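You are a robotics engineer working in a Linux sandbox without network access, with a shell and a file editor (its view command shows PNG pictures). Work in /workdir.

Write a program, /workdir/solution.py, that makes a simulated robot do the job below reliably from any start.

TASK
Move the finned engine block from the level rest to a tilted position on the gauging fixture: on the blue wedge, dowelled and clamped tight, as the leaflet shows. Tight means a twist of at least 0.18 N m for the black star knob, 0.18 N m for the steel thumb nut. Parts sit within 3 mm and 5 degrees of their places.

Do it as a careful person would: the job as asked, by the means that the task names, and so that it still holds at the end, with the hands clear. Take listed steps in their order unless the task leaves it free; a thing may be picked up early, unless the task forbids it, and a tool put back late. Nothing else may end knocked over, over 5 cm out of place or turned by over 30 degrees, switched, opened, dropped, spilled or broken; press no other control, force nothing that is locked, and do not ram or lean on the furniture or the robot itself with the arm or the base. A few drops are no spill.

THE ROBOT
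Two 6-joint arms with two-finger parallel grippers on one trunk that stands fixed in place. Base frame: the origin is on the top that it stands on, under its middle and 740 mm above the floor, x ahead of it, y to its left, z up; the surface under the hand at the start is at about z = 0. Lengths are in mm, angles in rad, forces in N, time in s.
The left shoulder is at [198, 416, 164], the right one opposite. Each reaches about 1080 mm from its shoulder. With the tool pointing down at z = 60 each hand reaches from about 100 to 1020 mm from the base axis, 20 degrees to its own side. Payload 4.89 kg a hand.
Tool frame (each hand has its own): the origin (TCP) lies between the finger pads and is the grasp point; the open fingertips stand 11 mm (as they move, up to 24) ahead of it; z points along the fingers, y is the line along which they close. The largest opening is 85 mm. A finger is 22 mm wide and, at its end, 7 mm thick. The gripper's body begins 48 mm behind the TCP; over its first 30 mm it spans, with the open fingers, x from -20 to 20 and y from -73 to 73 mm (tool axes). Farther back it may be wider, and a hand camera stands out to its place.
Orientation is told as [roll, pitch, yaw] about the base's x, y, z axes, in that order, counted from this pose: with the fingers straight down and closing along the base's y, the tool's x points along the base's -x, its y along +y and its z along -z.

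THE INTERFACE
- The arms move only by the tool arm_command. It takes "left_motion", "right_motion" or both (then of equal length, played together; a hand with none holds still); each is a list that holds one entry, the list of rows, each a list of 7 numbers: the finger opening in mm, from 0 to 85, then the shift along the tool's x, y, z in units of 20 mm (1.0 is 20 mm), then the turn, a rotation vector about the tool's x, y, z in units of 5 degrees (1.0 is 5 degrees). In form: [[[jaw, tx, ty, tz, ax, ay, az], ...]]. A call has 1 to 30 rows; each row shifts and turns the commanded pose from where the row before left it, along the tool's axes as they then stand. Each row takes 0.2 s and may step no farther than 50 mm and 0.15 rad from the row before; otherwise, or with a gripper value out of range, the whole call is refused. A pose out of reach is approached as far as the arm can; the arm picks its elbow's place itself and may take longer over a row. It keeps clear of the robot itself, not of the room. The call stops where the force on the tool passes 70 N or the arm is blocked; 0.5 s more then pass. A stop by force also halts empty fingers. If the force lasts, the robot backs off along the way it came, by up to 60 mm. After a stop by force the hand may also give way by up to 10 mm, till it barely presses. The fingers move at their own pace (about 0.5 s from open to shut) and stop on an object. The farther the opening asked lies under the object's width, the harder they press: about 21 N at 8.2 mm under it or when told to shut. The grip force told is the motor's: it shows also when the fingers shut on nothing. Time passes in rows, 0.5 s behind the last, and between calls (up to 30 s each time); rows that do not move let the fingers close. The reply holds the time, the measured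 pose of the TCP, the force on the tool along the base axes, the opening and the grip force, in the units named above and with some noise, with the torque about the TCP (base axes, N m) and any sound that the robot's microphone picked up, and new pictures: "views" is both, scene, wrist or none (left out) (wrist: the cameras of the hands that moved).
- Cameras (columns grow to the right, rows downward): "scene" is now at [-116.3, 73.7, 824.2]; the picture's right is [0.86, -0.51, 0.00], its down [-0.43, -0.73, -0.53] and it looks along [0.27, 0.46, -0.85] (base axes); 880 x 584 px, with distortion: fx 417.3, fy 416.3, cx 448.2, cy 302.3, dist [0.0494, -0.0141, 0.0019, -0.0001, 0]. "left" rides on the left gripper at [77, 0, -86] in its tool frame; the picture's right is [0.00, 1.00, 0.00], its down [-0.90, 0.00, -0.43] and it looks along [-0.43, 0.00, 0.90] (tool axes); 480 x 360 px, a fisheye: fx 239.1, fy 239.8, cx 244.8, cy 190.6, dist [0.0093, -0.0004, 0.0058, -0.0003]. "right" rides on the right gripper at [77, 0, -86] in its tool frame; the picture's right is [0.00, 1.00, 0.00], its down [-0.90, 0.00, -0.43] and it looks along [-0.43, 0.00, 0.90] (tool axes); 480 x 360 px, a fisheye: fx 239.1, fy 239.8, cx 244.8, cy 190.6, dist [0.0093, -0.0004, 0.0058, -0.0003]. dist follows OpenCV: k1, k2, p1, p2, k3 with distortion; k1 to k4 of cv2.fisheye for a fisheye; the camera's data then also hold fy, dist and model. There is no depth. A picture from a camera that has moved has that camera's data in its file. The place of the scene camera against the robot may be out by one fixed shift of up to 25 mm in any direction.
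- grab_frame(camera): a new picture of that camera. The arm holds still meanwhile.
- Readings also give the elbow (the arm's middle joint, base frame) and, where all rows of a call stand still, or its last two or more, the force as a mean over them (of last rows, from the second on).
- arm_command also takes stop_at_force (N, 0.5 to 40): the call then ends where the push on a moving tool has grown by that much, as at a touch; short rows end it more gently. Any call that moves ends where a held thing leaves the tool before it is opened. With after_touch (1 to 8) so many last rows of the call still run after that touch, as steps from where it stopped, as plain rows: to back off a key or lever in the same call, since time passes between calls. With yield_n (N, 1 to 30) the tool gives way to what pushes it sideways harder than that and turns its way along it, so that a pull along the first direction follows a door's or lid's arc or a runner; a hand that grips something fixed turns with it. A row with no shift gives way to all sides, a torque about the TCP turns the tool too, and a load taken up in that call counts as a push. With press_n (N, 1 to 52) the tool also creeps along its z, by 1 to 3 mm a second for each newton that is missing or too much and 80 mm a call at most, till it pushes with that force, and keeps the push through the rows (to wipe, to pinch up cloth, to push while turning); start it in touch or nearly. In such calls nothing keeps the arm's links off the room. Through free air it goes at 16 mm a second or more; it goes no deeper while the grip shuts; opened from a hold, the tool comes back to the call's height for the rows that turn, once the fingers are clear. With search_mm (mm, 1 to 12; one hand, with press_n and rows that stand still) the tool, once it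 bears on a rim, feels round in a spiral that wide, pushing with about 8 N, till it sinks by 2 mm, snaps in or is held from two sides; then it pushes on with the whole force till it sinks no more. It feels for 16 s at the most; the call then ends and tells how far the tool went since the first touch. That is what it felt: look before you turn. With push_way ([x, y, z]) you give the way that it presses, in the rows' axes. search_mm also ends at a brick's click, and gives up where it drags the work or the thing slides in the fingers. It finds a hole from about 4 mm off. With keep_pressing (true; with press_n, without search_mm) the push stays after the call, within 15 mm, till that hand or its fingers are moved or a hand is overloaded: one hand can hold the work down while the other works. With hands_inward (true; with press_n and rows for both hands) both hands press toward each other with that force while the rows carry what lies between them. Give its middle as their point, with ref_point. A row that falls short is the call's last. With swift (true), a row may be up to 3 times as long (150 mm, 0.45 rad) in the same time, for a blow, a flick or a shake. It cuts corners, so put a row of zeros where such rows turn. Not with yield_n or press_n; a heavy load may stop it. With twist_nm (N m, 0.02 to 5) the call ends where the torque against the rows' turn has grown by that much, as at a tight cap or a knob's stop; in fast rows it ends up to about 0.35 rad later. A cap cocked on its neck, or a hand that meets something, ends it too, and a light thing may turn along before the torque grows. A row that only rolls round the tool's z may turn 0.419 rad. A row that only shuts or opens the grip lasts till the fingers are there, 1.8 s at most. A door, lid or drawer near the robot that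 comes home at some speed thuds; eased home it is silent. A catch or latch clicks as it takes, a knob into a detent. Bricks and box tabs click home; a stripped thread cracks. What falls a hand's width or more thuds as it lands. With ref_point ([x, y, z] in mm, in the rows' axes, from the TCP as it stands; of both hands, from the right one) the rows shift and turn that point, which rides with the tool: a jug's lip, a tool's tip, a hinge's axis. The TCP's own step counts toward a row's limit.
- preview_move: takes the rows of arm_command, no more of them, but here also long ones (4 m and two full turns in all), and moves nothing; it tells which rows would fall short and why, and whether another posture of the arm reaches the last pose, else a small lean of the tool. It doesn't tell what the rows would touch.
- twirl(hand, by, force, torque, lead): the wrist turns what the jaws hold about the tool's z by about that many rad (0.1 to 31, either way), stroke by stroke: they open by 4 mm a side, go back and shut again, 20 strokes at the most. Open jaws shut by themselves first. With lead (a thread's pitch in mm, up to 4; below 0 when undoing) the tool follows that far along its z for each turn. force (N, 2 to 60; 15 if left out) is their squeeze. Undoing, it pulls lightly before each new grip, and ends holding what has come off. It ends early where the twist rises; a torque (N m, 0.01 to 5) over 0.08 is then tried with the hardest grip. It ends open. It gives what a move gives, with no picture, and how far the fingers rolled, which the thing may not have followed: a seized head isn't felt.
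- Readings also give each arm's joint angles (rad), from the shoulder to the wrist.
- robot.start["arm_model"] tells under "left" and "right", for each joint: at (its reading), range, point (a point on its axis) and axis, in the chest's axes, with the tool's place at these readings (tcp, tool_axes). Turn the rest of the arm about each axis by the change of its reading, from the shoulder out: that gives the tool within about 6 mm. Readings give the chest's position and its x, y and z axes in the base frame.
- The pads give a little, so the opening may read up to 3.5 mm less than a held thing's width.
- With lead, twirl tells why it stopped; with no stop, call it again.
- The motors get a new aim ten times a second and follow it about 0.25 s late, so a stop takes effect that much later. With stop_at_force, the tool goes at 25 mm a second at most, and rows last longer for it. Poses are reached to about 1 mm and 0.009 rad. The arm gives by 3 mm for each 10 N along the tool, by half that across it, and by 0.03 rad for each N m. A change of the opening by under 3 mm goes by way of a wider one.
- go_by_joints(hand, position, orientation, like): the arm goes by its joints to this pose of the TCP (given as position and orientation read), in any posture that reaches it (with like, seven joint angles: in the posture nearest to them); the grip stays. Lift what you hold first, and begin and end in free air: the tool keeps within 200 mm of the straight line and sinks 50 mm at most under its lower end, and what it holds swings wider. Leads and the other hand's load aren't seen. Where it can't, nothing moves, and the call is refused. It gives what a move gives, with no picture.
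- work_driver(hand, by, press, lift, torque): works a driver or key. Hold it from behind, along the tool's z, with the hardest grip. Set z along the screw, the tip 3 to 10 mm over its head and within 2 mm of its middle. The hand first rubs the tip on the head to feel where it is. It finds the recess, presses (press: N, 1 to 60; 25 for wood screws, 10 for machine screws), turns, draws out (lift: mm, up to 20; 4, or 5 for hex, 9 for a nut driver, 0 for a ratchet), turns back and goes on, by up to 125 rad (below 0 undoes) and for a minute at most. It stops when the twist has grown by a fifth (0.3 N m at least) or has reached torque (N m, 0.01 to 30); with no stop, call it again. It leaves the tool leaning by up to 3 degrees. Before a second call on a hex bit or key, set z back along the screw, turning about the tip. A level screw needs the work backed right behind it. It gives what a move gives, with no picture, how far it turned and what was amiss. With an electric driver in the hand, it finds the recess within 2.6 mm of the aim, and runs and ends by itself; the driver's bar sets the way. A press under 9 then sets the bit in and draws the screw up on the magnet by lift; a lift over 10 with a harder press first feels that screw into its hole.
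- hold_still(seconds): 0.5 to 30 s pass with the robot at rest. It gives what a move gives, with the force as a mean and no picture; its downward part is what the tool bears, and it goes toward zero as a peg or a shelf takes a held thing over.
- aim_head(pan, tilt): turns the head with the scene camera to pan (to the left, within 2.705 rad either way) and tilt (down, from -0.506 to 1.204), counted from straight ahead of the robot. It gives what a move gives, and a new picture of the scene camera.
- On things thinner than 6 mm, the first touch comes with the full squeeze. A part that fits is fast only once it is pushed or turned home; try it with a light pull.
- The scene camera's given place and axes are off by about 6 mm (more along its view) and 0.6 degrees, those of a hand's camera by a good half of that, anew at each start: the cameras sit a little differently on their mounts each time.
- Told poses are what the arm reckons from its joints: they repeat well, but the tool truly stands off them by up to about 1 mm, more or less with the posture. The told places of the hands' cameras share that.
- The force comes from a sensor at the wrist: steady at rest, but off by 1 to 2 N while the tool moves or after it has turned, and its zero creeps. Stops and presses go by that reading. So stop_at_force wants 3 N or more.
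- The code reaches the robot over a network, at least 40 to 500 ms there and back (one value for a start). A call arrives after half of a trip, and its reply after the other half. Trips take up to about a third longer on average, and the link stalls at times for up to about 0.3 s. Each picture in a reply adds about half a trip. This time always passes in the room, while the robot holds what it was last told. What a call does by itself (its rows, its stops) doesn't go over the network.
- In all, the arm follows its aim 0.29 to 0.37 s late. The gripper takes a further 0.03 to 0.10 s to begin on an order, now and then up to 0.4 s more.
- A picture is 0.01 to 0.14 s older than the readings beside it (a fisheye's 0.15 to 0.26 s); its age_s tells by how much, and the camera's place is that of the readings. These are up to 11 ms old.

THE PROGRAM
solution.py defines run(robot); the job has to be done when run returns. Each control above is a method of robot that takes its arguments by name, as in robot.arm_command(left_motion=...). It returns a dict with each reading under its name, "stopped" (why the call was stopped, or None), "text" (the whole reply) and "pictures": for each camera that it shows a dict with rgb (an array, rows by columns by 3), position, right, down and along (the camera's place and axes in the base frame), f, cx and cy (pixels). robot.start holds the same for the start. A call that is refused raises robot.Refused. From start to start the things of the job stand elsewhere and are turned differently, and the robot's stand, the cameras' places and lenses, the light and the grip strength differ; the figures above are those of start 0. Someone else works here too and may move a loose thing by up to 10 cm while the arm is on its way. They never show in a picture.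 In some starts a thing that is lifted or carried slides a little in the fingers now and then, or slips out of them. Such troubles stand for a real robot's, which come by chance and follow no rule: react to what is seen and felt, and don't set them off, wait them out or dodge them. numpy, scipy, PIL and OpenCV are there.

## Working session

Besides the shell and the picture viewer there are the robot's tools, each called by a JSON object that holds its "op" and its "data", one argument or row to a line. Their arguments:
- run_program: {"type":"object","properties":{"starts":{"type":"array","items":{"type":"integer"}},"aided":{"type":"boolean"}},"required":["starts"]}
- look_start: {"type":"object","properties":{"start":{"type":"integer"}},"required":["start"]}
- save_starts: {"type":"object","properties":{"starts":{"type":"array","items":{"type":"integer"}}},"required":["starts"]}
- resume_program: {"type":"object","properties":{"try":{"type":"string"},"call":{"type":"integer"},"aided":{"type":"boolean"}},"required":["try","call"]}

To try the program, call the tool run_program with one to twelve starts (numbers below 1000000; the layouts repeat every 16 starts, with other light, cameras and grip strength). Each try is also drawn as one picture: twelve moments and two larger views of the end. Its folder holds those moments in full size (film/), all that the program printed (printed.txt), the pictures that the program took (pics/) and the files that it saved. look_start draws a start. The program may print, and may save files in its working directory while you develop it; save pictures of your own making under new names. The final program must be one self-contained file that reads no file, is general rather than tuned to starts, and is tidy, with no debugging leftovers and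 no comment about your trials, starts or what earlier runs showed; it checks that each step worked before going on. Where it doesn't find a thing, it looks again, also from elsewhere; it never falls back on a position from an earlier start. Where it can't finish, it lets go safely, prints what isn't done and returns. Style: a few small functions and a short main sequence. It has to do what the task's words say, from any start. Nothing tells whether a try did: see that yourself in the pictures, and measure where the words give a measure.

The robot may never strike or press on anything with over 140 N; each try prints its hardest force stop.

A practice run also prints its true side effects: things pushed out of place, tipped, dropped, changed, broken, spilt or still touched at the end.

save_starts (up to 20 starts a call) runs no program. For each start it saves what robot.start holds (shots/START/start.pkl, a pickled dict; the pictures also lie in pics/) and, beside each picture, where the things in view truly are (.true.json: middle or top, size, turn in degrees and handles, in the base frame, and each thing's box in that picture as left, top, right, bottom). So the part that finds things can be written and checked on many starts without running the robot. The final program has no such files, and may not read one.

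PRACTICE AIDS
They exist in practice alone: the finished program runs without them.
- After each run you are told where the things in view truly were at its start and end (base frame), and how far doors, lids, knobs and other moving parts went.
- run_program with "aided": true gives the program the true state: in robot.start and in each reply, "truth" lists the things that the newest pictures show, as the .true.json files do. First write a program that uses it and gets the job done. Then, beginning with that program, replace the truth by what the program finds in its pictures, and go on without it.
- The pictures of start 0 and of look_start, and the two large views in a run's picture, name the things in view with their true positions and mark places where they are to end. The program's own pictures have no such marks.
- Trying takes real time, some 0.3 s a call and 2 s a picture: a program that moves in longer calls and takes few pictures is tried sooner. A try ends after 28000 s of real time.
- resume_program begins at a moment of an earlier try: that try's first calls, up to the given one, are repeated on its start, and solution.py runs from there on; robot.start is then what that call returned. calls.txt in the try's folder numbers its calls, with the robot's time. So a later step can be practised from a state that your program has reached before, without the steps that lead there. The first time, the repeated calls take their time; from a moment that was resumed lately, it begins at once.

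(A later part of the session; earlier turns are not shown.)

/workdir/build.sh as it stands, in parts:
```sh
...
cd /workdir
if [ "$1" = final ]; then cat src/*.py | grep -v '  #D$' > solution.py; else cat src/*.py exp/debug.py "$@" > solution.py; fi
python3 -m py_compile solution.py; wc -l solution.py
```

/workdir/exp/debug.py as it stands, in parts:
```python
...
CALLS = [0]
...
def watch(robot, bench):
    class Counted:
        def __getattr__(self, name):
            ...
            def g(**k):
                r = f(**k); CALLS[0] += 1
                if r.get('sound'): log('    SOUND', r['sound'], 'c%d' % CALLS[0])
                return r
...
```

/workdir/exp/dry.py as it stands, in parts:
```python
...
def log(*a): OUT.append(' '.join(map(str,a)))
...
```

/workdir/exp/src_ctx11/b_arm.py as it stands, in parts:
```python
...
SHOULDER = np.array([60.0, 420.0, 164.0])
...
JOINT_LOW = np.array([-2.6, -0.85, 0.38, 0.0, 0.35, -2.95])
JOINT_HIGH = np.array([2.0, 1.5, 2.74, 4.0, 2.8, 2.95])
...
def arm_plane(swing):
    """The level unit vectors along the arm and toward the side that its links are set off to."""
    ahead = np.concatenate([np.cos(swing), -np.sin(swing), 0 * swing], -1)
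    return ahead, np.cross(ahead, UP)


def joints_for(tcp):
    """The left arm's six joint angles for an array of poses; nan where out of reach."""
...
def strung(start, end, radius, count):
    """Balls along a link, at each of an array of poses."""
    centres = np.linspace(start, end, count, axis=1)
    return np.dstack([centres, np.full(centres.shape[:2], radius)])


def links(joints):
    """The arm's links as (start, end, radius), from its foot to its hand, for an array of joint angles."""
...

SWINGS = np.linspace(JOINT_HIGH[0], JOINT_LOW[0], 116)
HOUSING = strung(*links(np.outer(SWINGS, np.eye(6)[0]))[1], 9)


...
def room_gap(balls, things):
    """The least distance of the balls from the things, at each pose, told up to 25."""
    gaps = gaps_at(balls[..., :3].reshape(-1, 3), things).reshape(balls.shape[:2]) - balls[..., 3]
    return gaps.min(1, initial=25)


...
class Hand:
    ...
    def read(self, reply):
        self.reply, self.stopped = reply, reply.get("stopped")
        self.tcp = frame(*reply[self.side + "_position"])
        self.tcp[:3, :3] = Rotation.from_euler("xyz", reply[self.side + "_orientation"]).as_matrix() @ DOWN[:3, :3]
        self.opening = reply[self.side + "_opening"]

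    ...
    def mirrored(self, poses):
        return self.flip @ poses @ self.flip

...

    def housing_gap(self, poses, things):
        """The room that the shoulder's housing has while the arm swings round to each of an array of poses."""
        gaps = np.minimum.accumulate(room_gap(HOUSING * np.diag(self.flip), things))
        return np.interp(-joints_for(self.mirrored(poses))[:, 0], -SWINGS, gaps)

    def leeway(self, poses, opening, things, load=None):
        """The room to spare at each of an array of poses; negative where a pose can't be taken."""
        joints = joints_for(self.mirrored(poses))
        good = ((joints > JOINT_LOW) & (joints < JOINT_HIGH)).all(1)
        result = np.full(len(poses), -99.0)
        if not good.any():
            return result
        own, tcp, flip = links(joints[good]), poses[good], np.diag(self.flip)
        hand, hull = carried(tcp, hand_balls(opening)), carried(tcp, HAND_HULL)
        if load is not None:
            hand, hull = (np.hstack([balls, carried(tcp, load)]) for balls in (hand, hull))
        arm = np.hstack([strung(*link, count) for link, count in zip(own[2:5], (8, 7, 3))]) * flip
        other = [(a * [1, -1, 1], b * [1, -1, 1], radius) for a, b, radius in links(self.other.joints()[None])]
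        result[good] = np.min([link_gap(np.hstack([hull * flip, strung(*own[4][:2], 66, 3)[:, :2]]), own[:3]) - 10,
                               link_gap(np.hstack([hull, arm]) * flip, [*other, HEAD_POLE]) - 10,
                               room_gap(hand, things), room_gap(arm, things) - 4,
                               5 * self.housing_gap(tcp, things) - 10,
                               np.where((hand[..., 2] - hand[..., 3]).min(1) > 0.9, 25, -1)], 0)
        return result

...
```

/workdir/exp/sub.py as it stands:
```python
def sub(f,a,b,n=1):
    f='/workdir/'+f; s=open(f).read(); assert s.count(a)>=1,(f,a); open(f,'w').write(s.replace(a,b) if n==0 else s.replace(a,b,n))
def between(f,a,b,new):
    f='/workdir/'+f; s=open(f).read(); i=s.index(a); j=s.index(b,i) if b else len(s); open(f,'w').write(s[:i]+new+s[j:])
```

```bash
cd /workdir; export OMP_NUM_THREADS=1; python3 - <<'E'
exec(open('exp/sub.py').read())
f='src/b_arm.py'
sub(f,'''SWINGS = np.linspace(JOINT_HIGH[0], JOINT_LOW[0], 116)
HOUSING = strung(*links(np.outer(SWINGS, np.eye(6)[0]))[1], 9)
''','''SWINGS = np.linspace(JOINT_HIGH[0], JOINT_LOW[0], 116)
HOUSING = np.c_[SHOULDER + 136 * arm_plane(SWINGS[:, None])[1], np.full(len(SWINGS), 82)][:, None]
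''')
between(f,'    def housing_gap','    def leeway','''    def housing_gap(self, poses, things):
        """The room that the upper arm's thick housing has at each of an array of poses, and on its swing round to it.

        Only things of known shape count, as the others stand for the unseen bench behind the arm's foot.
        """
        joints, flip = joints_for(self.mirrored(poses)), np.diag(self.flip)
        known = [(shape, pose) for shape, pose in things if shape.solids]
        swept = np.interp(-joints[:, 0], -SWINGS, np.minimum.accumulate(room_gap(HOUSING * flip, known)))
        return np.minimum(swept, room_gap(strung(*links(joints)[2][:2], 78, 12)[:, :7] * flip, known))

''')
sub(f,'''        self.reply, self.stopped = reply, reply.get("stopped")
''','''        self.reply, self.stopped = reply, reply.get("stopped")
        if "leant on" in reply.get("text", ""):
            self.stopped = "the arm leant on something"
''')
sub('exp/debug.py','''                if r.get('sound')''','''                if 'leant on' in r['text']: log('    LEANT', [l for l in r['text'].splitlines() if 'leant on' in l or 'hardest' in l], 'c%d' % CALLS[0], r.get('left_joint angles'), r.get('right_joint angles'))
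                if r.get('sound')''')
E
./build.sh; (python3 -u exp/dry.py 6 0 1 2 3 4 5 7 > /tmp/d1.txt 2>&1 &  python3 -u exp/dry.py 8 9 10 11 12 13 14 15 > /tmp/d2.txt 2>&1; wait); grep -hv "is tight" /tmp/d1.txt /tmp/d2.txt
```

```text
1802 solution.py
6 21s robot 532s dowel>R(400,920) 12.0/12.0/0 disc>R(440,200) 12.0/11.9/0 knob>R(400,440) 11.9/12.0/0 wedge 10.6/11.9/28 nut 10.6/9.2/20 [r o6 f105 s80] dowel 10.7/11.0/20 dowel 10.8/10.7/20 block>R(200,240) -3.5/11.9/70 block 11.4/11.3/10 disc 11.7/8.5/10 knob 11.7/11.8/10 [r o0 f115 s170]
0 17s robot 427s disc>R(480,760) 12.0/12.0/0 wedge 10.6/11.9/28 nut 11.7/9.0/10 [r o6 f105 s150] dowel 11.7/10.7/10 dowel 11.7/10.4/10 block 11.5/11.7/10 disc 12.0/8.3/0 knob 11.9/11.6/0 [l o0 f160 s170]
1 20s robot 465s knob>R(520,240) 11.9/12.0/0 wedge 10.6/11.9/28 nut 10.1/9.0/10 [r o6 f105 s150] dowel 11.7/10.7/10 dowel 11.7/10.4/10 block>R(200,840) 5.4/11.8/40 block 11.4/11.7/10 disc 12.0/8.3/0 knob 12.0/11.6/0 [l o0 f160 s170]
2 18s robot 440s disc>R(480,880) 12.0/12.0/0 wedge 10.6/11.9/28 nut 11.7/9.0/10 [r o6 f105 s150] dowel 11.7/10.7/10 dowel 11.7/10.4/10 block 11.5/11.7/10 disc 12.0/8.3/0 knob 11.9/11.6/0 [l o0 f160 s170]
3 18s robot 440s knob>R(480,760) 12.0/12.0/0 wedge 10.6/11.9/28 nut 11.7/9.0/10 [r o6 f105 s150] dowel 11.7/10.7/10 dowel 11.7/10.4/10 block 11.4/11.7/10 disc 12.0/8.3/0 knob 12.0/11.6/0 [l o0 f160 s170]
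4 23s robot 499s block>R(200,920) 11.6/12.0/10 disc>R(480,880) 12.0/12.0/0 knob>R(360,1000) 11.6/11.9/10 wedge 10.6/11.9/28 nut 11.7/9.0/10 [r o6 f105 s150] dowel 11.7/10.7/10 dowel 10.6/10.7/20 block 11.7/11.4/10 disc 12.0/8.3/0 knob 11.9/11.6/0 [l o0 f160 s170]
5 20s robot 467s block>R(440,800) 10.8/12.0/20 disc>R(520,200) 11.7/12.0/10 wedge 10.6/11.9/28 nut 11.7/9.0/10 [r o6 f105 s150] dowel 11.7/10.7/10 dowel 11.7/10.4/10 block 11.7/11.7/10 disc 12.0/8.3/0 knob 11.9/11.6/0 [l o0 f160 s170]
7 20s robot 470s block>R(200,840) 11.9/12.0/0 knob>R(520,840) 11.9/12.0/0 wedge 10.6/11.9/28 nut 11.7/9.0/10 [r o6 f105 s150] dowel 11.7/10.7/10 dowel 11.6/10.4/10 block 11.7/11.4/10 disc 12.0/8.3/0 knob 12.0/11.6/0 [l o0 f160 s170]
8 20s robot 479s block>R(200,880) 11.4/12.0/10 knob>R(520,280) 11.9/12.0/0 wedge 10.6/11.9/28 nut 11.7/9.0/10 [r o6 f105 s150] dowel 11.7/10.7/10 dowel 10.2/10.7/20 block 11.7/11.7/10 disc 12.0/8.3/0 knob 12.0/11.6/0 [l o0 f160 s170]
9 20s robot 462s block>R(520,840) 12.0/12.0/0 disc>R(360,1000) 12.0/11.9/0 wedge 10.6/11.9/28 nut 11.7/9.0/10 [r o6 f105 s150] dowel 11.7/10.7/10 dowel 11.7/10.4/10 block 11.7/11.4/10 disc 12.0/8.3/0 knob 11.9/11.6/0 [l o0 f160 s170]
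10 19s robot 465s knob>R(480,800) 11.9/12.0/0 wedge 10.6/11.9/28 nut 11.7/9.0/10 [r o6 f105 s150] dowel 10.7/10.9/20 dowel>R(240,240) 1.3/11.9/50 dowel 11.7/10.4/10 block 11.6/11.7/10 disc 12.0/8.3/0 knob 12.0/11.6/0 [l o0 f160 s170]
11 21s robot 470s block>R(480,840) 11.9/12.0/0 disc>R(520,160) 11.3/11.9/10 wedge 10.6/11.9/28 nut 11.7/9.0/10 [r o6 f105 s150] dowel 11.7/10.7/10 dowel 11.7/10.4/10 block 11.7/11.4/10 disc 12.0/8.3/0 knob 11.9/11.6/0 [l o0 f160 s170]
12 18s robot 443s wedge 10.6/11.9/28 nut 10.7/9.2/20 [r o6 f105 s150] dowel 11.7/10.7/10 dowel 11.7/10.4/10 block>R(200,840) 0.6/12.0/60 block 11.7/11.4/10 disc 12.0/8.3/0 knob 11.8/11.6/0 [l o0 f160 s170]
13 22s robot 437s block>R(560,840) 11.9/12.0/0 wedge 10.6/11.9/28 nut 11.7/9.0/10 [r o6 f105 s150] dowel 11.7/10.7/10 dowel 11.7/10.4/10 block 11.7/11.4/10 disc 12.0/8.3/0 knob 12.0/11.6/0 [l o0 f160 s170]
14 19s robot 437s block>R(480,840) 11.5/12.0/10 wedge 10.6/11.9/28 nut 11.7/9.0/10 [r o6 f105 s150] dowel 11.7/10.7/10 dowel 11.7/10.4/10 block 11.7/11.4/10 disc 12.0/8.3/0 knob 11.9/11.6/0 [l o0 f160 s170]
15 23s robot 397s wedge 10.5/11.8/28 nut 12.0/9.1/0 [l o6 f150 s105] dowel 12.0/10.4/0 dowel 11.7/10.7/10 block 11.6/11.3/10 disc 10.6/8.8/20 knob 12.0/11.6/0 [l o0 f235 s170]
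```

```bash
cd /workdir; export OMP_NUM_THREADS=1; python3 - <<'E'
exec(open('exp/sub.py').read())
f='src/b_arm.py'
sub(f,'78, 12)[:, :7] * flip','78, 12) * flip')
sub(f,'''                               5 * self.housing_gap(tcp, things) - 10,
''','''                               5 * self.housing_gap(tcp, things) - 10, (arm[..., 2] - arm[..., 3]).min(1) - 10,
''')
E
./build.sh; (python3 -u exp/dry.py 6 1 10 > /tmp/d1.txt 2>&1 &  python3 -u exp/dry.py 12 15 4 > /tmp/d2.txt 2>&1; wait); grep -hv "is tight" /tmp/d1.txt /tmp/d2.txt; awk 'length>120 && !/#D$/' src/*.py; cat exp/dry2.py | head -30
```

```text
1802 solution.py
6 22s robot 532s dowel>R(400,920) 12.0/12.0/0 disc>R(440,200) 12.0/11.9/0 knob>R(400,440) 11.9/12.0/0 wedge 10.6/11.9/28 nut 10.6/9.2/20 [r o6 f105 s80] dowel 10.7/11.0/20 dowel 10.8/10.7/20 block>R(200,240) -3.5/11.9/70 block 11.4/11.3/10 disc 11.7/8.5/10 knob 11.7/11.8/10 [r o0 f115 s170]
1 20s robot 465s knob>R(520,240) 11.9/12.0/0 wedge 10.6/11.9/28 nut 10.1/9.0/10 [r o6 f105 s150] dowel 11.7/10.7/10 dowel 11.7/10.4/10 block>R(200,840) 5.4/11.8/40 block 11.4/11.7/10 disc 12.0/8.3/0 knob 12.0/11.6/0 [l o0 f160 s170]
10 19s robot 465s knob>R(480,800) 11.9/12.0/0 wedge 10.6/11.9/28 nut 11.7/9.0/10 [r o6 f105 s150] dowel 10.7/10.9/20 dowel>R(240,240) 1.3/11.9/50 dowel 11.7/10.4/10 block 11.6/11.7/10 disc 12.0/8.3/0 knob 12.0/11.6/0 [l o0 f160 s170]
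12 18s robot 443s wedge 10.6/11.9/28 nut 10.7/9.2/20 [r o6 f105 s150] dowel 11.7/10.7/10 dowel 11.7/10.4/10 block>R(200,840) 0.6/12.0/60 block 11.7/11.4/10 disc 12.0/8.3/0 knob 11.8/11.6/0 [l o0 f160 s170]
15 23s robot 397s wedge 10.5/11.8/28 nut 12.0/9.1/0 [l o6 f150 s105] dowel 12.0/10.4/0 dowel 11.7/10.7/10 block 11.6/11.3/10 disc 10.6/8.8/20 knob 12.0/11.6/0 [l o0 f235 s170]
4 21s robot 499s block>R(200,920) 11.6/12.0/10 disc>R(480,880) 12.0/12.0/0 knob>R(360,1000) 11.6/11.9/10 wedge 10.6/11.9/28 nut 11.7/9.0/10 [r o6 f105 s150] dowel 11.7/10.7/10 dowel 10.6/10.7/20 block 11.7/11.4/10 disc 12.0/8.3/0 knob 11.9/11.6/0 [l o0 f160 s170]
"kinematic test of recovery: python3 exp/dry2.py KINDINDEX REST N"
args=__import__('sys').argv[1:]; __import__('sys').argv[1:]=[]
exec(open('/workdir/exp/dry.py').read())
from multiprocessing import Pool
_leave=leave
def leave(b,p,places):
    _leave(b,p,places)
    if p.kind is DISC and 70<angle(p.pose[:3,2],UP)<85:
        c=centre(DISC.shape,p.pose)+17*unit(p.pose[:3,2]*[-1,-1,0]); p.pose=frame(*c[:2]); p.guesses=[p.pose]
def lower(hand,part,place,goal):
    hand.slide(shifted(goal@inv(part.held),place.up*part.kind.thread*place.is_seat)); o.append('seat' if place.is_seat else 'r%.0f(%d,%d)'%(angle(goal[:3,2],UP),*goal[:2,3])); return True
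_push=push_out
def push_out(b,p): _push(b,p); o.append('PUSH%s(%d,%d)'%([l for l in OUT if l.startswith('push')][-1][5],*(centre(p.kind.shape,p.pose)[:2]-b.fixture.pose[:2,3]+[285,560]),))
def trial(a):
    global B,o
    i,rest,seed=a; rng=np.random.default_rng(seed); B=scene(int(rng.choice([1,2,3,6,7,10,12,15]))); o=[]; part=B.job[i]
    for p in B.job[:i]: p.pose,p.fitted=B.seat(p),True
    f=B.fixture.pose[:3,3]; G=B.ground()
    while True:
        xy=f[:2]+[rng.uniform(-200,250),rng.uniform(-350,480)]; pose=frame(*xy,rz=rng.uniform(0,360))@part.kind.rests[rest]
        if args[3:]:
            xy=f[:2]+[rng.uniform(-95,95),rng.uniform(-250,210)]; c=((xy-CELLS[0,0,:2])/4).round().astype(int)
            pose=frame(*xy,G[c[0],c[1],2],rz=rng.uniform(0,360))@part.kind.rests[rest]
        if room_gap(part.kind.shape.balls(shifted(pose,2.2*UP))[None],B.things(part))[0]>.3 and norm(xy-SHOULDER[:2])>130: break
    part.pose,part.guesses=pose,[pose]; B.left.jaw=85
    try:
        for n in range(6):
            B.inspect(part); move(B,part,[seat_for(B,part),*rests_for(B,part)])
            if o[-1]=='seat': break
        else: o.append('LOOP')
```

{"op": "run_program", "data": {
  "starts": [134,150,166,182,128,129,131,132,135,138,140,143]
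}}

```text
start 134: the program ran to its end; ended at 1407 s after 593 calls; force stops 0; side effects: none; picture: runs/051_start134/film.png
truly, at the start (base frame, mm): blue tilt wedge middle [210.0, 187.0, 50.0], turned -90.0 degrees; steel dowel middle [226.0, 963.0, 18.0], turned 96.0 degrees; steel dowel middle [389.0, 600.0, 18.0], turned 68.0 degrees; finned engine block middle [441.0, 760.0, 28.0], turned -86.0 degrees; brass clamp disc middle [75.0, 765.0, 8.0], turned -72.0 degrees; steel thumb nut middle [504.0, 825.0, 9.0], turned 38.0 degrees; black star knob middle [301.0, 848.0, 13.0], turned 117.0 degrees; hinge pin middle [335.0, -63.0, 47.0], turned -90.0 degrees; red tilt wedge middle [315.0, 194.0, 58.0], turned -90.0 degrees; nylon washer middle [270.0, -37.0, 21.0], turned -90.0 degrees; nylon washer middle [270.0, -89.0, 21.0], turned -90.0 degrees; hinge pin middle [335.0, -167.0, 47.0], turned -90.0 degrees; peg board middle [270.0, -115.0, 13.0], turned -90.0 degrees; dowel holder middle [341.0, 752.0, 8.0], turned -78.0 degrees; flanged bush middle [205.0, -37.0, 18.0], turned -90.0 degrees; red locking cap middle [270.0, -141.0, 18.0], turned 0.0 degrees
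truly, at the end (base frame, mm): blue tilt wedge middle [235.0, 462.0, 66.0], turned -90.0 degrees; steel dowel middle [235.0, 451.0, 53.0], turned -36.0 degrees; finned engine block middle [236.0, 476.0, 97.0], turned -90.0 degrees; brass clamp disc middle [235.0, 462.0, 136.0], turned -164.0 degrees; steel thumb nut middle [235.0, 400.0, 33.0], turned -105.0 degrees; black star knob middle [235.0, 456.0, 156.0], turned 15.0 degrees
The thumb nut is tight: it takes 0.35 N m.
Looking again, as the dowel did not come along: stopped in row 7 (left hand): the held thing left the tool; the commanded pose is now the measured one.
The star knob is tight: it takes 0.38 N m.
The block is set up on the blue wedge, dowelled and clamped tight.

start 150: the program ran to its end; ended at 1151 s after 569 calls; force stops 0; side effects: none; picture: runs/051_start150/film.png
truly, at the start (base frame, mm): blue tilt wedge middle [210.0, 187.0, 50.0], turned -90.0 degrees; steel dowel middle [226.0, 963.0, 18.0], turned 96.0 degrees; steel dowel middle [389.0, 600.0, 18.0], turned 68.0 degrees; finned engine block middle [441.0, 760.0, 28.0], turned -86.0 degrees; brass clamp disc middle [75.0, 765.0, 8.0], turned -72.0 degrees; steel thumb nut middle [504.0, 825.0, 9.0], turned 38.0 degrees; black star knob middle [301.0, 848.0, 13.0], turned 117.0 degrees; hinge pin middle [335.0, -63.0, 47.0], turned -90.0 degrees; red tilt wedge middle [315.0, 194.0, 58.0], turned -90.0 degrees; nylon washer middle [270.0, -37.0, 21.0], turned -90.0 degrees; dowel holder middle [341.0, 752.0, 8.0], turned -78.0 degrees; nylon washer middle [270.0, -89.0, 21.0], turned -90.0 degrees; hinge pin middle [335.0, -167.0, 47.0], turned -90.0 degrees; peg board middle [270.0, -115.0,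 13.0], turned -90.0 degrees; flanged bush middle [205.0, -37.0, 18.0], turned -90.0 degrees; red locking cap middle [270.0, -141.0, 18.0], turned 0.0 degrees
truly, at the end (base frame, mm): blue tilt wedge middle [235.0, 462.0, 66.0], turned -90.0 degrees; steel dowel middle [235.0, 451.0, 53.0], turned -24.0 degrees; finned engine block middle [235.0, 476.0, 97.0], turned -90.0 degrees; brass clamp disc middle [236.0, 462.0, 136.0], turned -157.0 degrees; steel thumb nut middle [235.0, 400.0, 33.0], turned -71.0 degrees; black star knob middle [235.0, 456.0, 156.0], turned 18.0 degrees
Looking again, as the dowel has slipped out of the fingers.
The thumb nut is tight: it takes 0.41 N m.
The star knob is tight: it takes 0.40 N m.
The block is set up on the blue wedge, dowelled and clamped tight.

start 166: the program ran to its end; ended at 1117 s after 545 calls; force stops 0; side effects: none; picture: runs/051_start166/film.png
truly, at the start (base frame, mm): blue tilt wedge middle [210.0, 187.0, 50.0], turned -90.0 degrees; steel dowel middle [226.0, 963.0, 18.0], turned 96.0 degrees; steel dowel middle [389.0, 600.0, 18.0], turned 68.0 degrees; finned engine block middle [441.0, 760.0, 28.0], turned -86.0 degrees; brass clamp disc middle [75.0, 765.0, 8.0], turned -72.0 degrees; steel thumb nut middle [504.0, 825.0, 9.0], turned 38.0 degrees; black star knob middle [301.0, 848.0, 13.0], turned 117.0 degrees; hinge pin middle [335.0, -63.0, 47.0], turned -90.0 degrees; nylon washer middle [270.0, -37.0, 21.0], turned -90.0 degrees; hinge pin middle [335.0, -167.0, 47.0], turned -90.0 degrees; nylon washer middle [270.0, -89.0, 21.0], turned -90.0 degrees; red tilt wedge middle [315.0, 194.0, 58.0], turned -90.0 degrees; peg board middle [270.0, -115.0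, 13.0], turned -90.0 degrees; red locking cap middle [270.0, -141.0, 18.0], turned 0.0 degrees; flanged bush middle [205.0, -37.0, 18.0], turned -90.0 degrees; dowel holder middle [341.0, 752.0, 8.0], turned -78.0 degrees
truly, at the end (base frame, mm): blue tilt wedge middle [234.0, 462.0, 66.0], turned -90.0 degrees; steel dowel middle [234.0, 451.0, 53.0], turned -24.0 degrees; finned engine block middle [234.0, 475.0, 97.0], turned -90.0 degrees; brass clamp disc middle [235.0, 462.0, 136.0], turned -166.0 degrees; steel thumb nut middle [235.0, 400.0, 33.0], turned -82.0 degrees; black star knob middle [234.0, 455.0, 156.0], turned 31.0 degrees
Looking again, as the left hand was stopped on its way: stopped in row 6 (left hand): the held thing left the tool; the commanded pose is now the measured one.
The thumb nut is tight: it takes 0.35 N m.
The star knob is tight: it takes 0.39 N m.
The block is set up on the blue wedge, dowelled and clamped tight.

start 182: the program ran to its end; ended at 952 s after 508 calls; force stops 0; side effects: none; picture: runs/051_start182/film.png
truly, at the start (base frame, mm): blue tilt wedge middle [210.0, 187.0, 50.0], turned -90.0 degrees; steel dowel middle [226.0, 963.0, 18.0], turned 96.0 degrees; steel dowel middle [389.0, 600.0, 18.0], turned 68.0 degrees; finned engine block middle [441.0, 760.0, 28.0], turned -86.0 degrees; brass clamp disc middle [75.0, 765.0, 8.0], turned -72.0 degrees; steel thumb nut middle [504.0, 825.0, 9.0], turned 38.0 degrees; black star knob middle [301.0, 848.0, 13.0], turned 117.0 degrees; hinge pin middle [335.0, -63.0, 47.0], turned -90.0 degrees; nylon washer middle [270.0, -37.0, 21.0], turned -90.0 degrees; hinge pin middle [335.0, -167.0, 47.0], turned -90.0 degrees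; dowel holder middle [341.0, 752.0, 8.0], turned -78.0 degrees; nylon washer middle [270.0, -89.0, 21.0], turned -90.0 degrees; red tilt wedge middle [315.0, 194.0, 58.0], turned -90.0 degrees; peg board middle [270.0, -115.0, 13.0], turned -90.0 degrees; red locking cap middle [270.0, -141.0, 18.0], turned 0.0 degrees; flanged bush middle [205.0, -37.0, 18.0], turned -90.0 degrees
truly, at the end (base frame, mm): blue tilt wedge middle [235.0, 462.0, 66.0], turned -90.0 degrees; steel dowel middle [235.0, 451.0, 53.0], turned -41.0 degrees; finned engine block middle [235.0, 475.0, 97.0], turned -90.0 degrees; brass clamp disc middle [235.0, 461.0, 136.0], turned -165.0 degrees; steel thumb nut middle [235.0, 400.0, 33.0], turned -91.0 degrees; black star knob middle [235.0, 455.0, 156.0], turned 18.0 degrees
The thumb nut is tight: it takes 0.40 N m.
The star knob is tight: it takes 0.36 N m.
The block is set up on the blue wedge, dowelled and clamped tight.

start 128: the program ran to its end; ended at 806 s after 410 calls; force stops 0; side effects: none; picture: runs/051_start128/film.png
truly, at the start (base frame, mm): blue tilt wedge middle [260.0, 187.0, 50.0], turned -90.0 degrees; steel dowel middle [388.0, 710.0, 18.0], turned -152.0 degrees; steel dowel middle [359.0, 919.0, 18.0], turned -111.0 degrees; finned engine block middle [187.0, 635.0, 49.0], turned 42.0 degrees; brass clamp disc middle [176.0, 858.0, 8.0], turned 133.0 degrees; steel thumb nut middle [429.0, 890.0, 9.0], turned 172.0 degrees; black star knob middle [411.0, 653.0, 13.0], turned -5.0 degrees; hinge pin middle [385.0, -63.0, 47.0], turned -90.0 degrees; dowel holder middle [330.0, 840.0, 8.0], turned -90.0 degrees; nylon washer middle [320.0, -37.0, 21.0], turned -90.0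 degrees; nylon washer middle [320.0, -89.0, 21.0], turned -90.0 degrees; red tilt wedge middle [365.0, 194.0, 58.0], turned -90.0 degrees; flanged bush middle [255.0, -37.0, 18.0], turned -90.0 degrees; hinge pin middle [385.0, -167.0, 47.0], turned -90.0 degrees; flanged bush middle [255.0, -89.0, 18.0], turned -90.0 degrees; peg board middle [320.0, -115.0, 13.0], turned -90.0 degrees
truly, at the end (base frame, mm): blue tilt wedge middle [285.0, 462.0, 66.0], turned -90.0 degrees; steel dowel middle [285.0, 524.0, 79.0], turned -153.0 degrees; steel dowel middle [286.0, 451.0, 53.0], turned 117.0 degrees; finned engine block middle [286.0, 476.0, 97.0], turned -89.0 degrees; brass clamp disc middle [286.0, 462.0, 136.0], turned 44.0 degrees; steel thumb nut middle [285.0, 400.0, 33.0], turned 37.0 degrees; black star knob middle [285.0, 456.0, 156.0], turned -41.0 degrees
The thumb nut is tight: it takes 0.30 N m.
The star knob is tight: it takes 0.39 N m.
The block is set up on the blue wedge, dowelled and clamped tight.

start 129: the program ran to its end; ended at 960 s after 425 calls; force stops 0; side effects: none; picture: runs/051_start129/film.png
truly, at the start (base frame, mm): blue tilt wedge middle [260.0, 187.0, 50.0], turned -90.0 degrees; steel dowel middle [496.0, 904.0, 18.0], turned 91.0 degrees; steel dowel middle [451.0, 708.0, 18.0], turned 122.0 degrees; finned engine block middle [231.0, 825.0, 28.0], turned 39.0 degrees; brass clamp disc middle [421.0, 641.0, 8.0], turned -38.0 degrees; steel thumb nut middle [256.0, 890.0, 9.0], turned -83.0 degrees; black star knob middle [156.0, 908.0, 13.0], turned 110.0 degrees; dowel holder middle [330.0, 840.0, 8.0], turned -90.0 degrees; hinge pin middle [385.0, -63.0, 47.0], turned -90.0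 degrees; nylon washer middle [320.0, -37.0, 21.0], turned -90.0 degrees; nylon washer middle [320.0, -89.0, 21.0], turned -90.0 degrees; flanged bush middle [255.0, -37.0, 18.0], turned -90.0 degrees; hinge pin middle [385.0, -167.0, 47.0], turned -90.0 degrees; red tilt wedge middle [365.0, 194.0, 58.0], turned -90.0 degrees; flanged bush middle [255.0, -89.0, 18.0], turned -90.0 degrees; peg board middle [320.0, -115.0, 13.0], turned -90.0 degrees
truly, at the end (base frame, mm): blue tilt wedge middle [285.0, 462.0, 66.0], turned -90.0 degrees; steel dowel middle [285.0, 525.0, 79.0], turned 89.0 degrees; steel dowel middle [285.0, 451.0, 53.0], turned 17.0 degrees; finned engine block middle [285.0, 476.0, 97.0], turned -90.0 degrees; brass clamp disc middle [284.0, 462.0, 136.0], turned -84.0 degrees; steel thumb nut middle [285.0, 400.0, 33.0], turned 147.0 degrees; black star knob middle [285.0, 456.0, 156.0], turned 20.0 degrees
The thumb nut is tight: it takes 0.42 N m.
The star knob is tight: it takes 0.37 N m.
The block is set up on the blue wedge, dowelled and clamped tight.

start 131: the program ran to its end; ended at 816 s after 410 calls; force stops 0; side effects: none; picture: runs/051_start131/film.png
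truly, at the start (base frame, mm): blue tilt wedge middle [260.0, 187.0, 50.0], turned -90.0 degrees; steel dowel middle [189.0, 632.0, 18.0], turned 123.0 degrees; steel dowel middle [222.0, 800.0, 18.0], turned -53.0 degrees; finned engine block middle [280.0, 692.0, 63.0], turned 142.0 degrees; brass clamp disc middle [403.0, 949.0, 8.0], turned 78.0 degrees; steel thumb nut middle [187.0, 870.0, 9.0], turned 82.0 degrees; black star knob middle [84.0, 720.0, 13.0], turned -105.0 degrees; dowel holder middle [330.0, 840.0, 8.0], turned -90.0 degrees; hinge pin middle [385.0, -63.0, 47.0], turned -90.0 degrees; red tilt wedge middle [365.0, 194.0, 58.0], turned -90.0 degrees; nylon washer middle [320.0, -37.0, 21.0], turned -90.0 degrees; nylon washer middle [320.0, -89.0, 21.0], turned -90.0 degrees; hinge pin middle [385.0, -167.0, 47.0], turned -90.0 degrees; flanged bush middle [255.0, -37.0, 18.0], turned -90.0 degrees; peg board middle [320.0, -115.0, 13.0], turned -90.0 degrees; red locking cap middle [320.0, -141.0, 18.0], turned 0.0 degrees
truly, at the end (base frame, mm): blue tilt wedge middle [285.0, 462.0, 66.0], turned -90.0 degrees; steel dowel middle [285.0, 524.0, 79.0], turned 94.0 degrees; steel dowel middle [286.0, 451.0, 53.0], turned 158.0 degrees; finned engine block middle [286.0, 476.0, 97.0], turned 90.0 degrees; brass clamp disc middle [286.0, 462.0, 136.0], turned 4.0 degrees; steel thumb nut middle [285.0, 400.0, 33.0], turned -76.0 degrees; black star knob middle [285.0, 455.0, 156.0], turned 140.0 degrees
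The thumb nut is tight: it takes 0.37 N m.
The star knob is tight: it takes 0.37 N m.
The block is set up on the blue wedge, dowelled and clamped tight.

start 132: the program ran to its end; ended at 866 s after 465 calls; force stops 0; side effects: none; picture: runs/051_start132/film.png
truly, at the start (base frame, mm): blue tilt wedge middle [260.0, 187.0, 50.0], turned -90.0 degrees; steel dowel middle [167.0, 551.0, 18.0], turned -80.0 degrees; steel dowel middle [96.0, 815.0, 18.0], turned -149.0 degrees; finned engine block middle [261.0, 454.0, 55.0], turned -68.0 degrees; brass clamp disc middle [158.0, 776.0, 8.0], turned -163.0 degrees; steel thumb nut middle [499.0, 737.0, 9.0], turned 52.0 degrees; black star knob middle [170.0, 624.0, 13.0], turned 51.0 degrees; hinge pin middle [385.0, -63.0, 47.0], turned -90.0 degrees; dowel holder middle [330.0, 840.0, 8.0], turned -90.0 degrees; nylon washer middle [320.0, -37.0, 21.0], turned -90.0 degrees; nylon washer middle [320.0, -89.0, 21.0], turned -90.0 degrees; flanged bush middle [255.0, -37.0, 18.0], turned -90.0 degrees; hinge pin middle [385.0, -167.0, 47.0], turned -90.0 degrees; red tilt wedge middle [365.0, 194.0, 58.0], turned -90.0 degrees; red locking cap middle [320.0, -141.0, 18.0], turned 0.0 degrees; flanged bush middle [255.0, -89.0, 18.0], turned -90.0 degrees
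truly, at the end (base frame, mm): blue tilt wedge middle [285.0, 462.0, 66.0], turned -90.0 degrees; steel dowel middle [285.0, 451.0, 53.0], turned -173.0 degrees; steel dowel middle [285.0, 524.0, 79.0], turned 165.0 degrees; finned engine block middle [285.0, 476.0, 97.0], turned -90.0 degrees; brass clamp disc middle [285.0, 462.0, 136.0], turned 106.0 degrees; steel thumb nut middle [285.0, 400.0, 33.0], turned -61.0 degrees; black star knob middle [285.0, 455.0, 156.0], turned -49.0 degrees
The thumb nut is tight: it takes 0.34 N m.
The star knob is tight: it takes 0.40 N m.
The block is set up on the blue wedge, dowelled and clamped tight.

start 135: the program ran to its end; ended at 906 s after 446 calls; force stops 0; side effects: none; picture: runs/051_start135/film.png
truly, at the start (base frame, mm): blue tilt wedge middle [260.0, 187.0, 50.0], turned -90.0 degrees; steel dowel middle [248.0, 983.0, 18.0], turned 92.0 degrees; steel dowel middle [358.0, 772.0, 18.0], turned -174.0 degrees; finned engine block middle [319.0, 512.0, 55.0], turned -69.0 degrees; brass clamp disc middle [403.0, 929.0, 8.0], turned 101.0 degrees; steel thumb nut middle [169.0, 654.0, 9.0], turned 152.0 degrees; black star knob middle [53.0, 703.0, 13.0], turned 7.0 degrees; hinge pin middle [385.0, -63.0, 47.0], turned -90.0 degrees; nylon washer middle [320.0, -37.0, 21.0], turned -90.0 degrees; nylon washer middle [320.0, -89.0, 21.0], turned -90.0 degrees; hinge pin middle [385.0, -167.0, 47.0], turned -90.0 degrees; red tilt wedge middle [365.0, 194.0, 58.0], turned -90.0 degrees; peg board middle [320.0, -115.0, 13.0], turned -90.0 degrees; red locking cap middle [320.0, -141.0, 18.0], turned 0.0 degrees; flanged bush middle [255.0, -37.0, 18.0], turned -90.0 degrees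; flanged bush middle [255.0, -89.0, 18.0], turned -90.0 degrees
truly, at the end (base frame, mm): blue tilt wedge middle [286.0, 462.0, 66.0], turned -90.0 degrees; steel dowel middle [286.0, 451.0, 53.0], turned -56.0 degrees; steel dowel middle [285.0, 525.0, 79.0], turned 171.0 degrees; finned engine block middle [286.0, 476.0, 97.0], turned -89.0 degrees; brass clamp disc middle [286.0, 462.0, 136.0], turned 14.0 degrees; steel thumb nut middle [285.0, 400.0, 33.0], turned -64.0 degrees; black star knob middle [286.0, 456.0, 156.0], turned -131.0 degrees
The thumb nut is tight: it takes 0.39 N m.
The star knob is tight: it takes 0.59 N m.
The block is set up on the blue wedge, dowelled and clamped tight.

start 138: the program ran to its end; ended at 879 s after 434 calls; force stops 0; side effects: none; picture: runs/051_start138/film.png
truly, at the start (base frame, mm): blue tilt wedge middle [260.0, 187.0, 50.0], turned -90.0 degrees; steel dowel middle [123.0, 593.0, 18.0], turned -66.0 degrees; steel dowel middle [379.0, 550.0, 6.0], turned 102.0 degrees; finned engine block middle [272.0, 934.0, 39.0], turned 92.0 degrees; brass clamp disc middle [430.0, 608.0, 8.0], turned 159.0 degrees; steel thumb nut middle [102.0, 656.0, 9.0], turned 8.0 degrees; black star knob middle [186.0, 787.0, 13.0], turned 80.0 degrees; dowel holder middle [330.0, 840.0, 8.0], turned -90.0 degrees; hinge pin middle [385.0, -63.0, 47.0], turned -90.0 degrees; nylon washer middle [320.0, -37.0, 21.0], turned -90.0 degrees; hinge pin middle [385.0, -167.0, 47.0], turned -90.0 degrees; nylon washer middle [320.0, -89.0, 21.0], turned -90.0 degrees; red locking cap middle [320.0, -141.0, 18.0], turned 0.0 degrees; red tilt wedge middle [365.0, 194.0, 58.0], turned -90.0 degrees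; peg board middle [320.0, -115.0, 13.0], turned -90.0 degrees; flanged bush middle [255.0, -37.0, 18.0], turned -90.0 degrees
truly, at the end (base frame, mm): blue tilt wedge middle [284.0, 462.0, 66.0], turned -90.0 degrees; steel dowel middle [285.0, 525.0, 79.0], turned -110.0 degrees; steel dowel middle [285.0, 451.0, 53.0], turned 28.0 degrees; finned engine block middle [285.0, 476.0, 97.0], turned 90.0 degrees; brass clamp disc middle [285.0, 462.0, 136.0], turned 116.0 degrees; steel thumb nut middle [285.0, 400.0, 33.0], turned 135.0 degrees; black star knob middle [284.0, 456.0, 156.0], turned -46.0 degrees
The thumb nut is tight: it takes 0.42 N m.
The star knob is tight: it takes 0.50 N m.
The block is set up on the blue wedge, dowelled and clamped tight.

start 140: the program ran to its end; ended at 830 s after 431 calls; force stops 0; side effects: none; picture: runs/051_start140/film.png
truly, at the start (base frame, mm): blue tilt wedge middle [260.0, 187.0, 50.0], turned -90.0 degrees; steel dowel middle [143.0, 648.0, 18.0], turned -68.0 degrees; steel dowel middle [336.0, 928.0, 18.0], turned 142.0 degrees; finned engine block middle [419.0, 679.0, 28.0], turned -79.0 degrees; brass clamp disc middle [402.0, 916.0, 8.0], turned -147.0 degrees; steel thumb nut middle [121.0, 596.0, 9.0], turned 114.0 degrees; black star knob middle [436.0, 809.0, 13.0], turned -120.0 degrees; dowel holder middle [330.0, 840.0, 8.0], turned -90.0 degrees; hinge pin middle [385.0, -63.0, 47.0], turned -90.0 degrees; red tilt wedge middle [365.0, 194.0, 58.0], turned -90.0 degrees; nylon washer middle [320.0, -37.0, 21.0], turned -90.0 degrees; nylon washer middle [320.0, -89.0, 21.0], turned -90.0 degrees; hinge pin middle [385.0, -167.0, 47.0], turned -90.0 degrees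; flanged bush middle [255.0, -37.0, 18.0], turned -90.0 degrees; peg board middle [320.0, -115.0, 13.0], turned -90.0 degrees; red locking cap middle [320.0, -141.0, 18.0], turned 0.0 degrees
truly, at the end (base frame, mm): blue tilt wedge middle [285.0, 462.0, 66.0], turned -90.0 degrees; steel dowel middle [285.0, 525.0, 79.0], turned -116.0 degrees; steel dowel middle [285.0, 451.0, 53.0], turned 6.0 degrees; finned engine block middle [284.0, 476.0, 97.0], turned -90.0 degrees; brass clamp disc middle [285.0, 462.0, 136.0], turned 137.0 degrees; steel thumb nut middle [285.0, 400.0, 33.0], turned -102.0 degrees; black star knob middle [285.0, 456.0, 156.0], turned 137.0 degrees
The thumb nut is tight: it takes 0.36 N m.
The star knob is tight: it takes 0.42 N m.
The block is set up on the blue wedge, dowelled and clamped tight.

start 143: the program ran to its end; ended at 937 s after 421 calls; force stops 0; side effects: none; picture: runs/051_start143/film.png
truly, at the start (base frame, mm): blue tilt wedge middle [260.0, -213.0, 50.0], turned -90.0 degrees; steel dowel middle [286.0, 558.0, 18.0], turned 63.0 degrees; steel dowel middle [397.0, 193.0, 18.0], turned 47.0 degrees; finned engine block middle [281.0, 473.0, 49.0], turned -142.0 degrees; brass clamp disc middle [97.0, 244.0, 8.0], turned -161.0 degrees; steel thumb nut middle [427.0, 264.0, 9.0], turned 146.0 degrees; black star knob middle [470.0, 487.0, 13.0], turned 170.0 degrees; bearing box middle [190.0, 1005.0, 8.0], turned -87.0 degrees; leaflet middle [614.0, 139.0, 133.0], turned -90.0 degrees; blue mailer right inner wall middle [190.0, 1131.0, 2.0], turned to 0.0 degrees (shut 90.0, open 0.0); blue mailer right wall top middle [190.0, 1170.0, 2.0], turned to 0.0 degrees (shut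 90.0, open 0.0); red tilt wedge middle [365.0, -206.0, 58.0], turned -90.0 degrees; blue mailer right outer wall middle [190.0, 1210.0, 2.0], turned to -0.0 degrees (shut 90.0, open 0.0); blue mailer right back ear middle [282.0, 1225.0, 2.0], turned to 0.0 degrees (shut 90.0, open 0.0); blue mailer right front ear middle [98.0, 1225.0, 2.0], turned to -0.0 degrees (shut 90.0, open 0.0)
truly, at the end (base frame, mm): blue tilt wedge middle [285.0, 62.0, 66.0], turned -90.0 degrees; steel dowel middle [286.0, 51.0, 53.0], turned -42.0 degrees; steel dowel middle [286.0, 125.0, 79.0], turned -14.0 degrees; finned engine block middle [285.0, 76.0, 97.0], turned 90.0 degrees; brass clamp disc middle [285.0, 62.0, 136.0], turned 170.0 degrees; steel thumb nut middle [285.0, 0.0, 33.0], turned 77.0 degrees; black star knob middle [285.0, 56.0, 156.0], turned 77.0 degrees
truly, parts that move: blue mailer right inner wall turns from 90 (shut) to 0 (open) degrees: 0 at the start, 0 to 0 on the way, 0 at the end; blue mailer right wall top turns from 90 (shut) to 0 (open) degrees: 0 at the start, 0 to 0 on the way, 0 at the end; blue mailer right outer wall turns from 90 (shut) to 0 (open) degrees: -0 at the start, -0 to -0 on the way, -0 at the end; blue mailer right back ear turns from 90 (shut) to 0 (open) degrees: 0 at the start, 0 to 0 on the way, 0 at the end; blue mailer right front ear turns from 90 (shut) to 0 (open) degrees: -0 at the start, -0 to -0 on the way, -0 at the end; blue mailer right lid wing turns from 90 (shut) to 0 (open) degrees: 0 at the start, 0 to 0 on the way, 0 at the end
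The thumb nut is tight: it takes 0.36 N m.
Looking again, as the engine block has been moved.
The star knob is tight: it takes 0.36 N m.
The block is set up on the blue wedge, dowelled and clamped tight.
```

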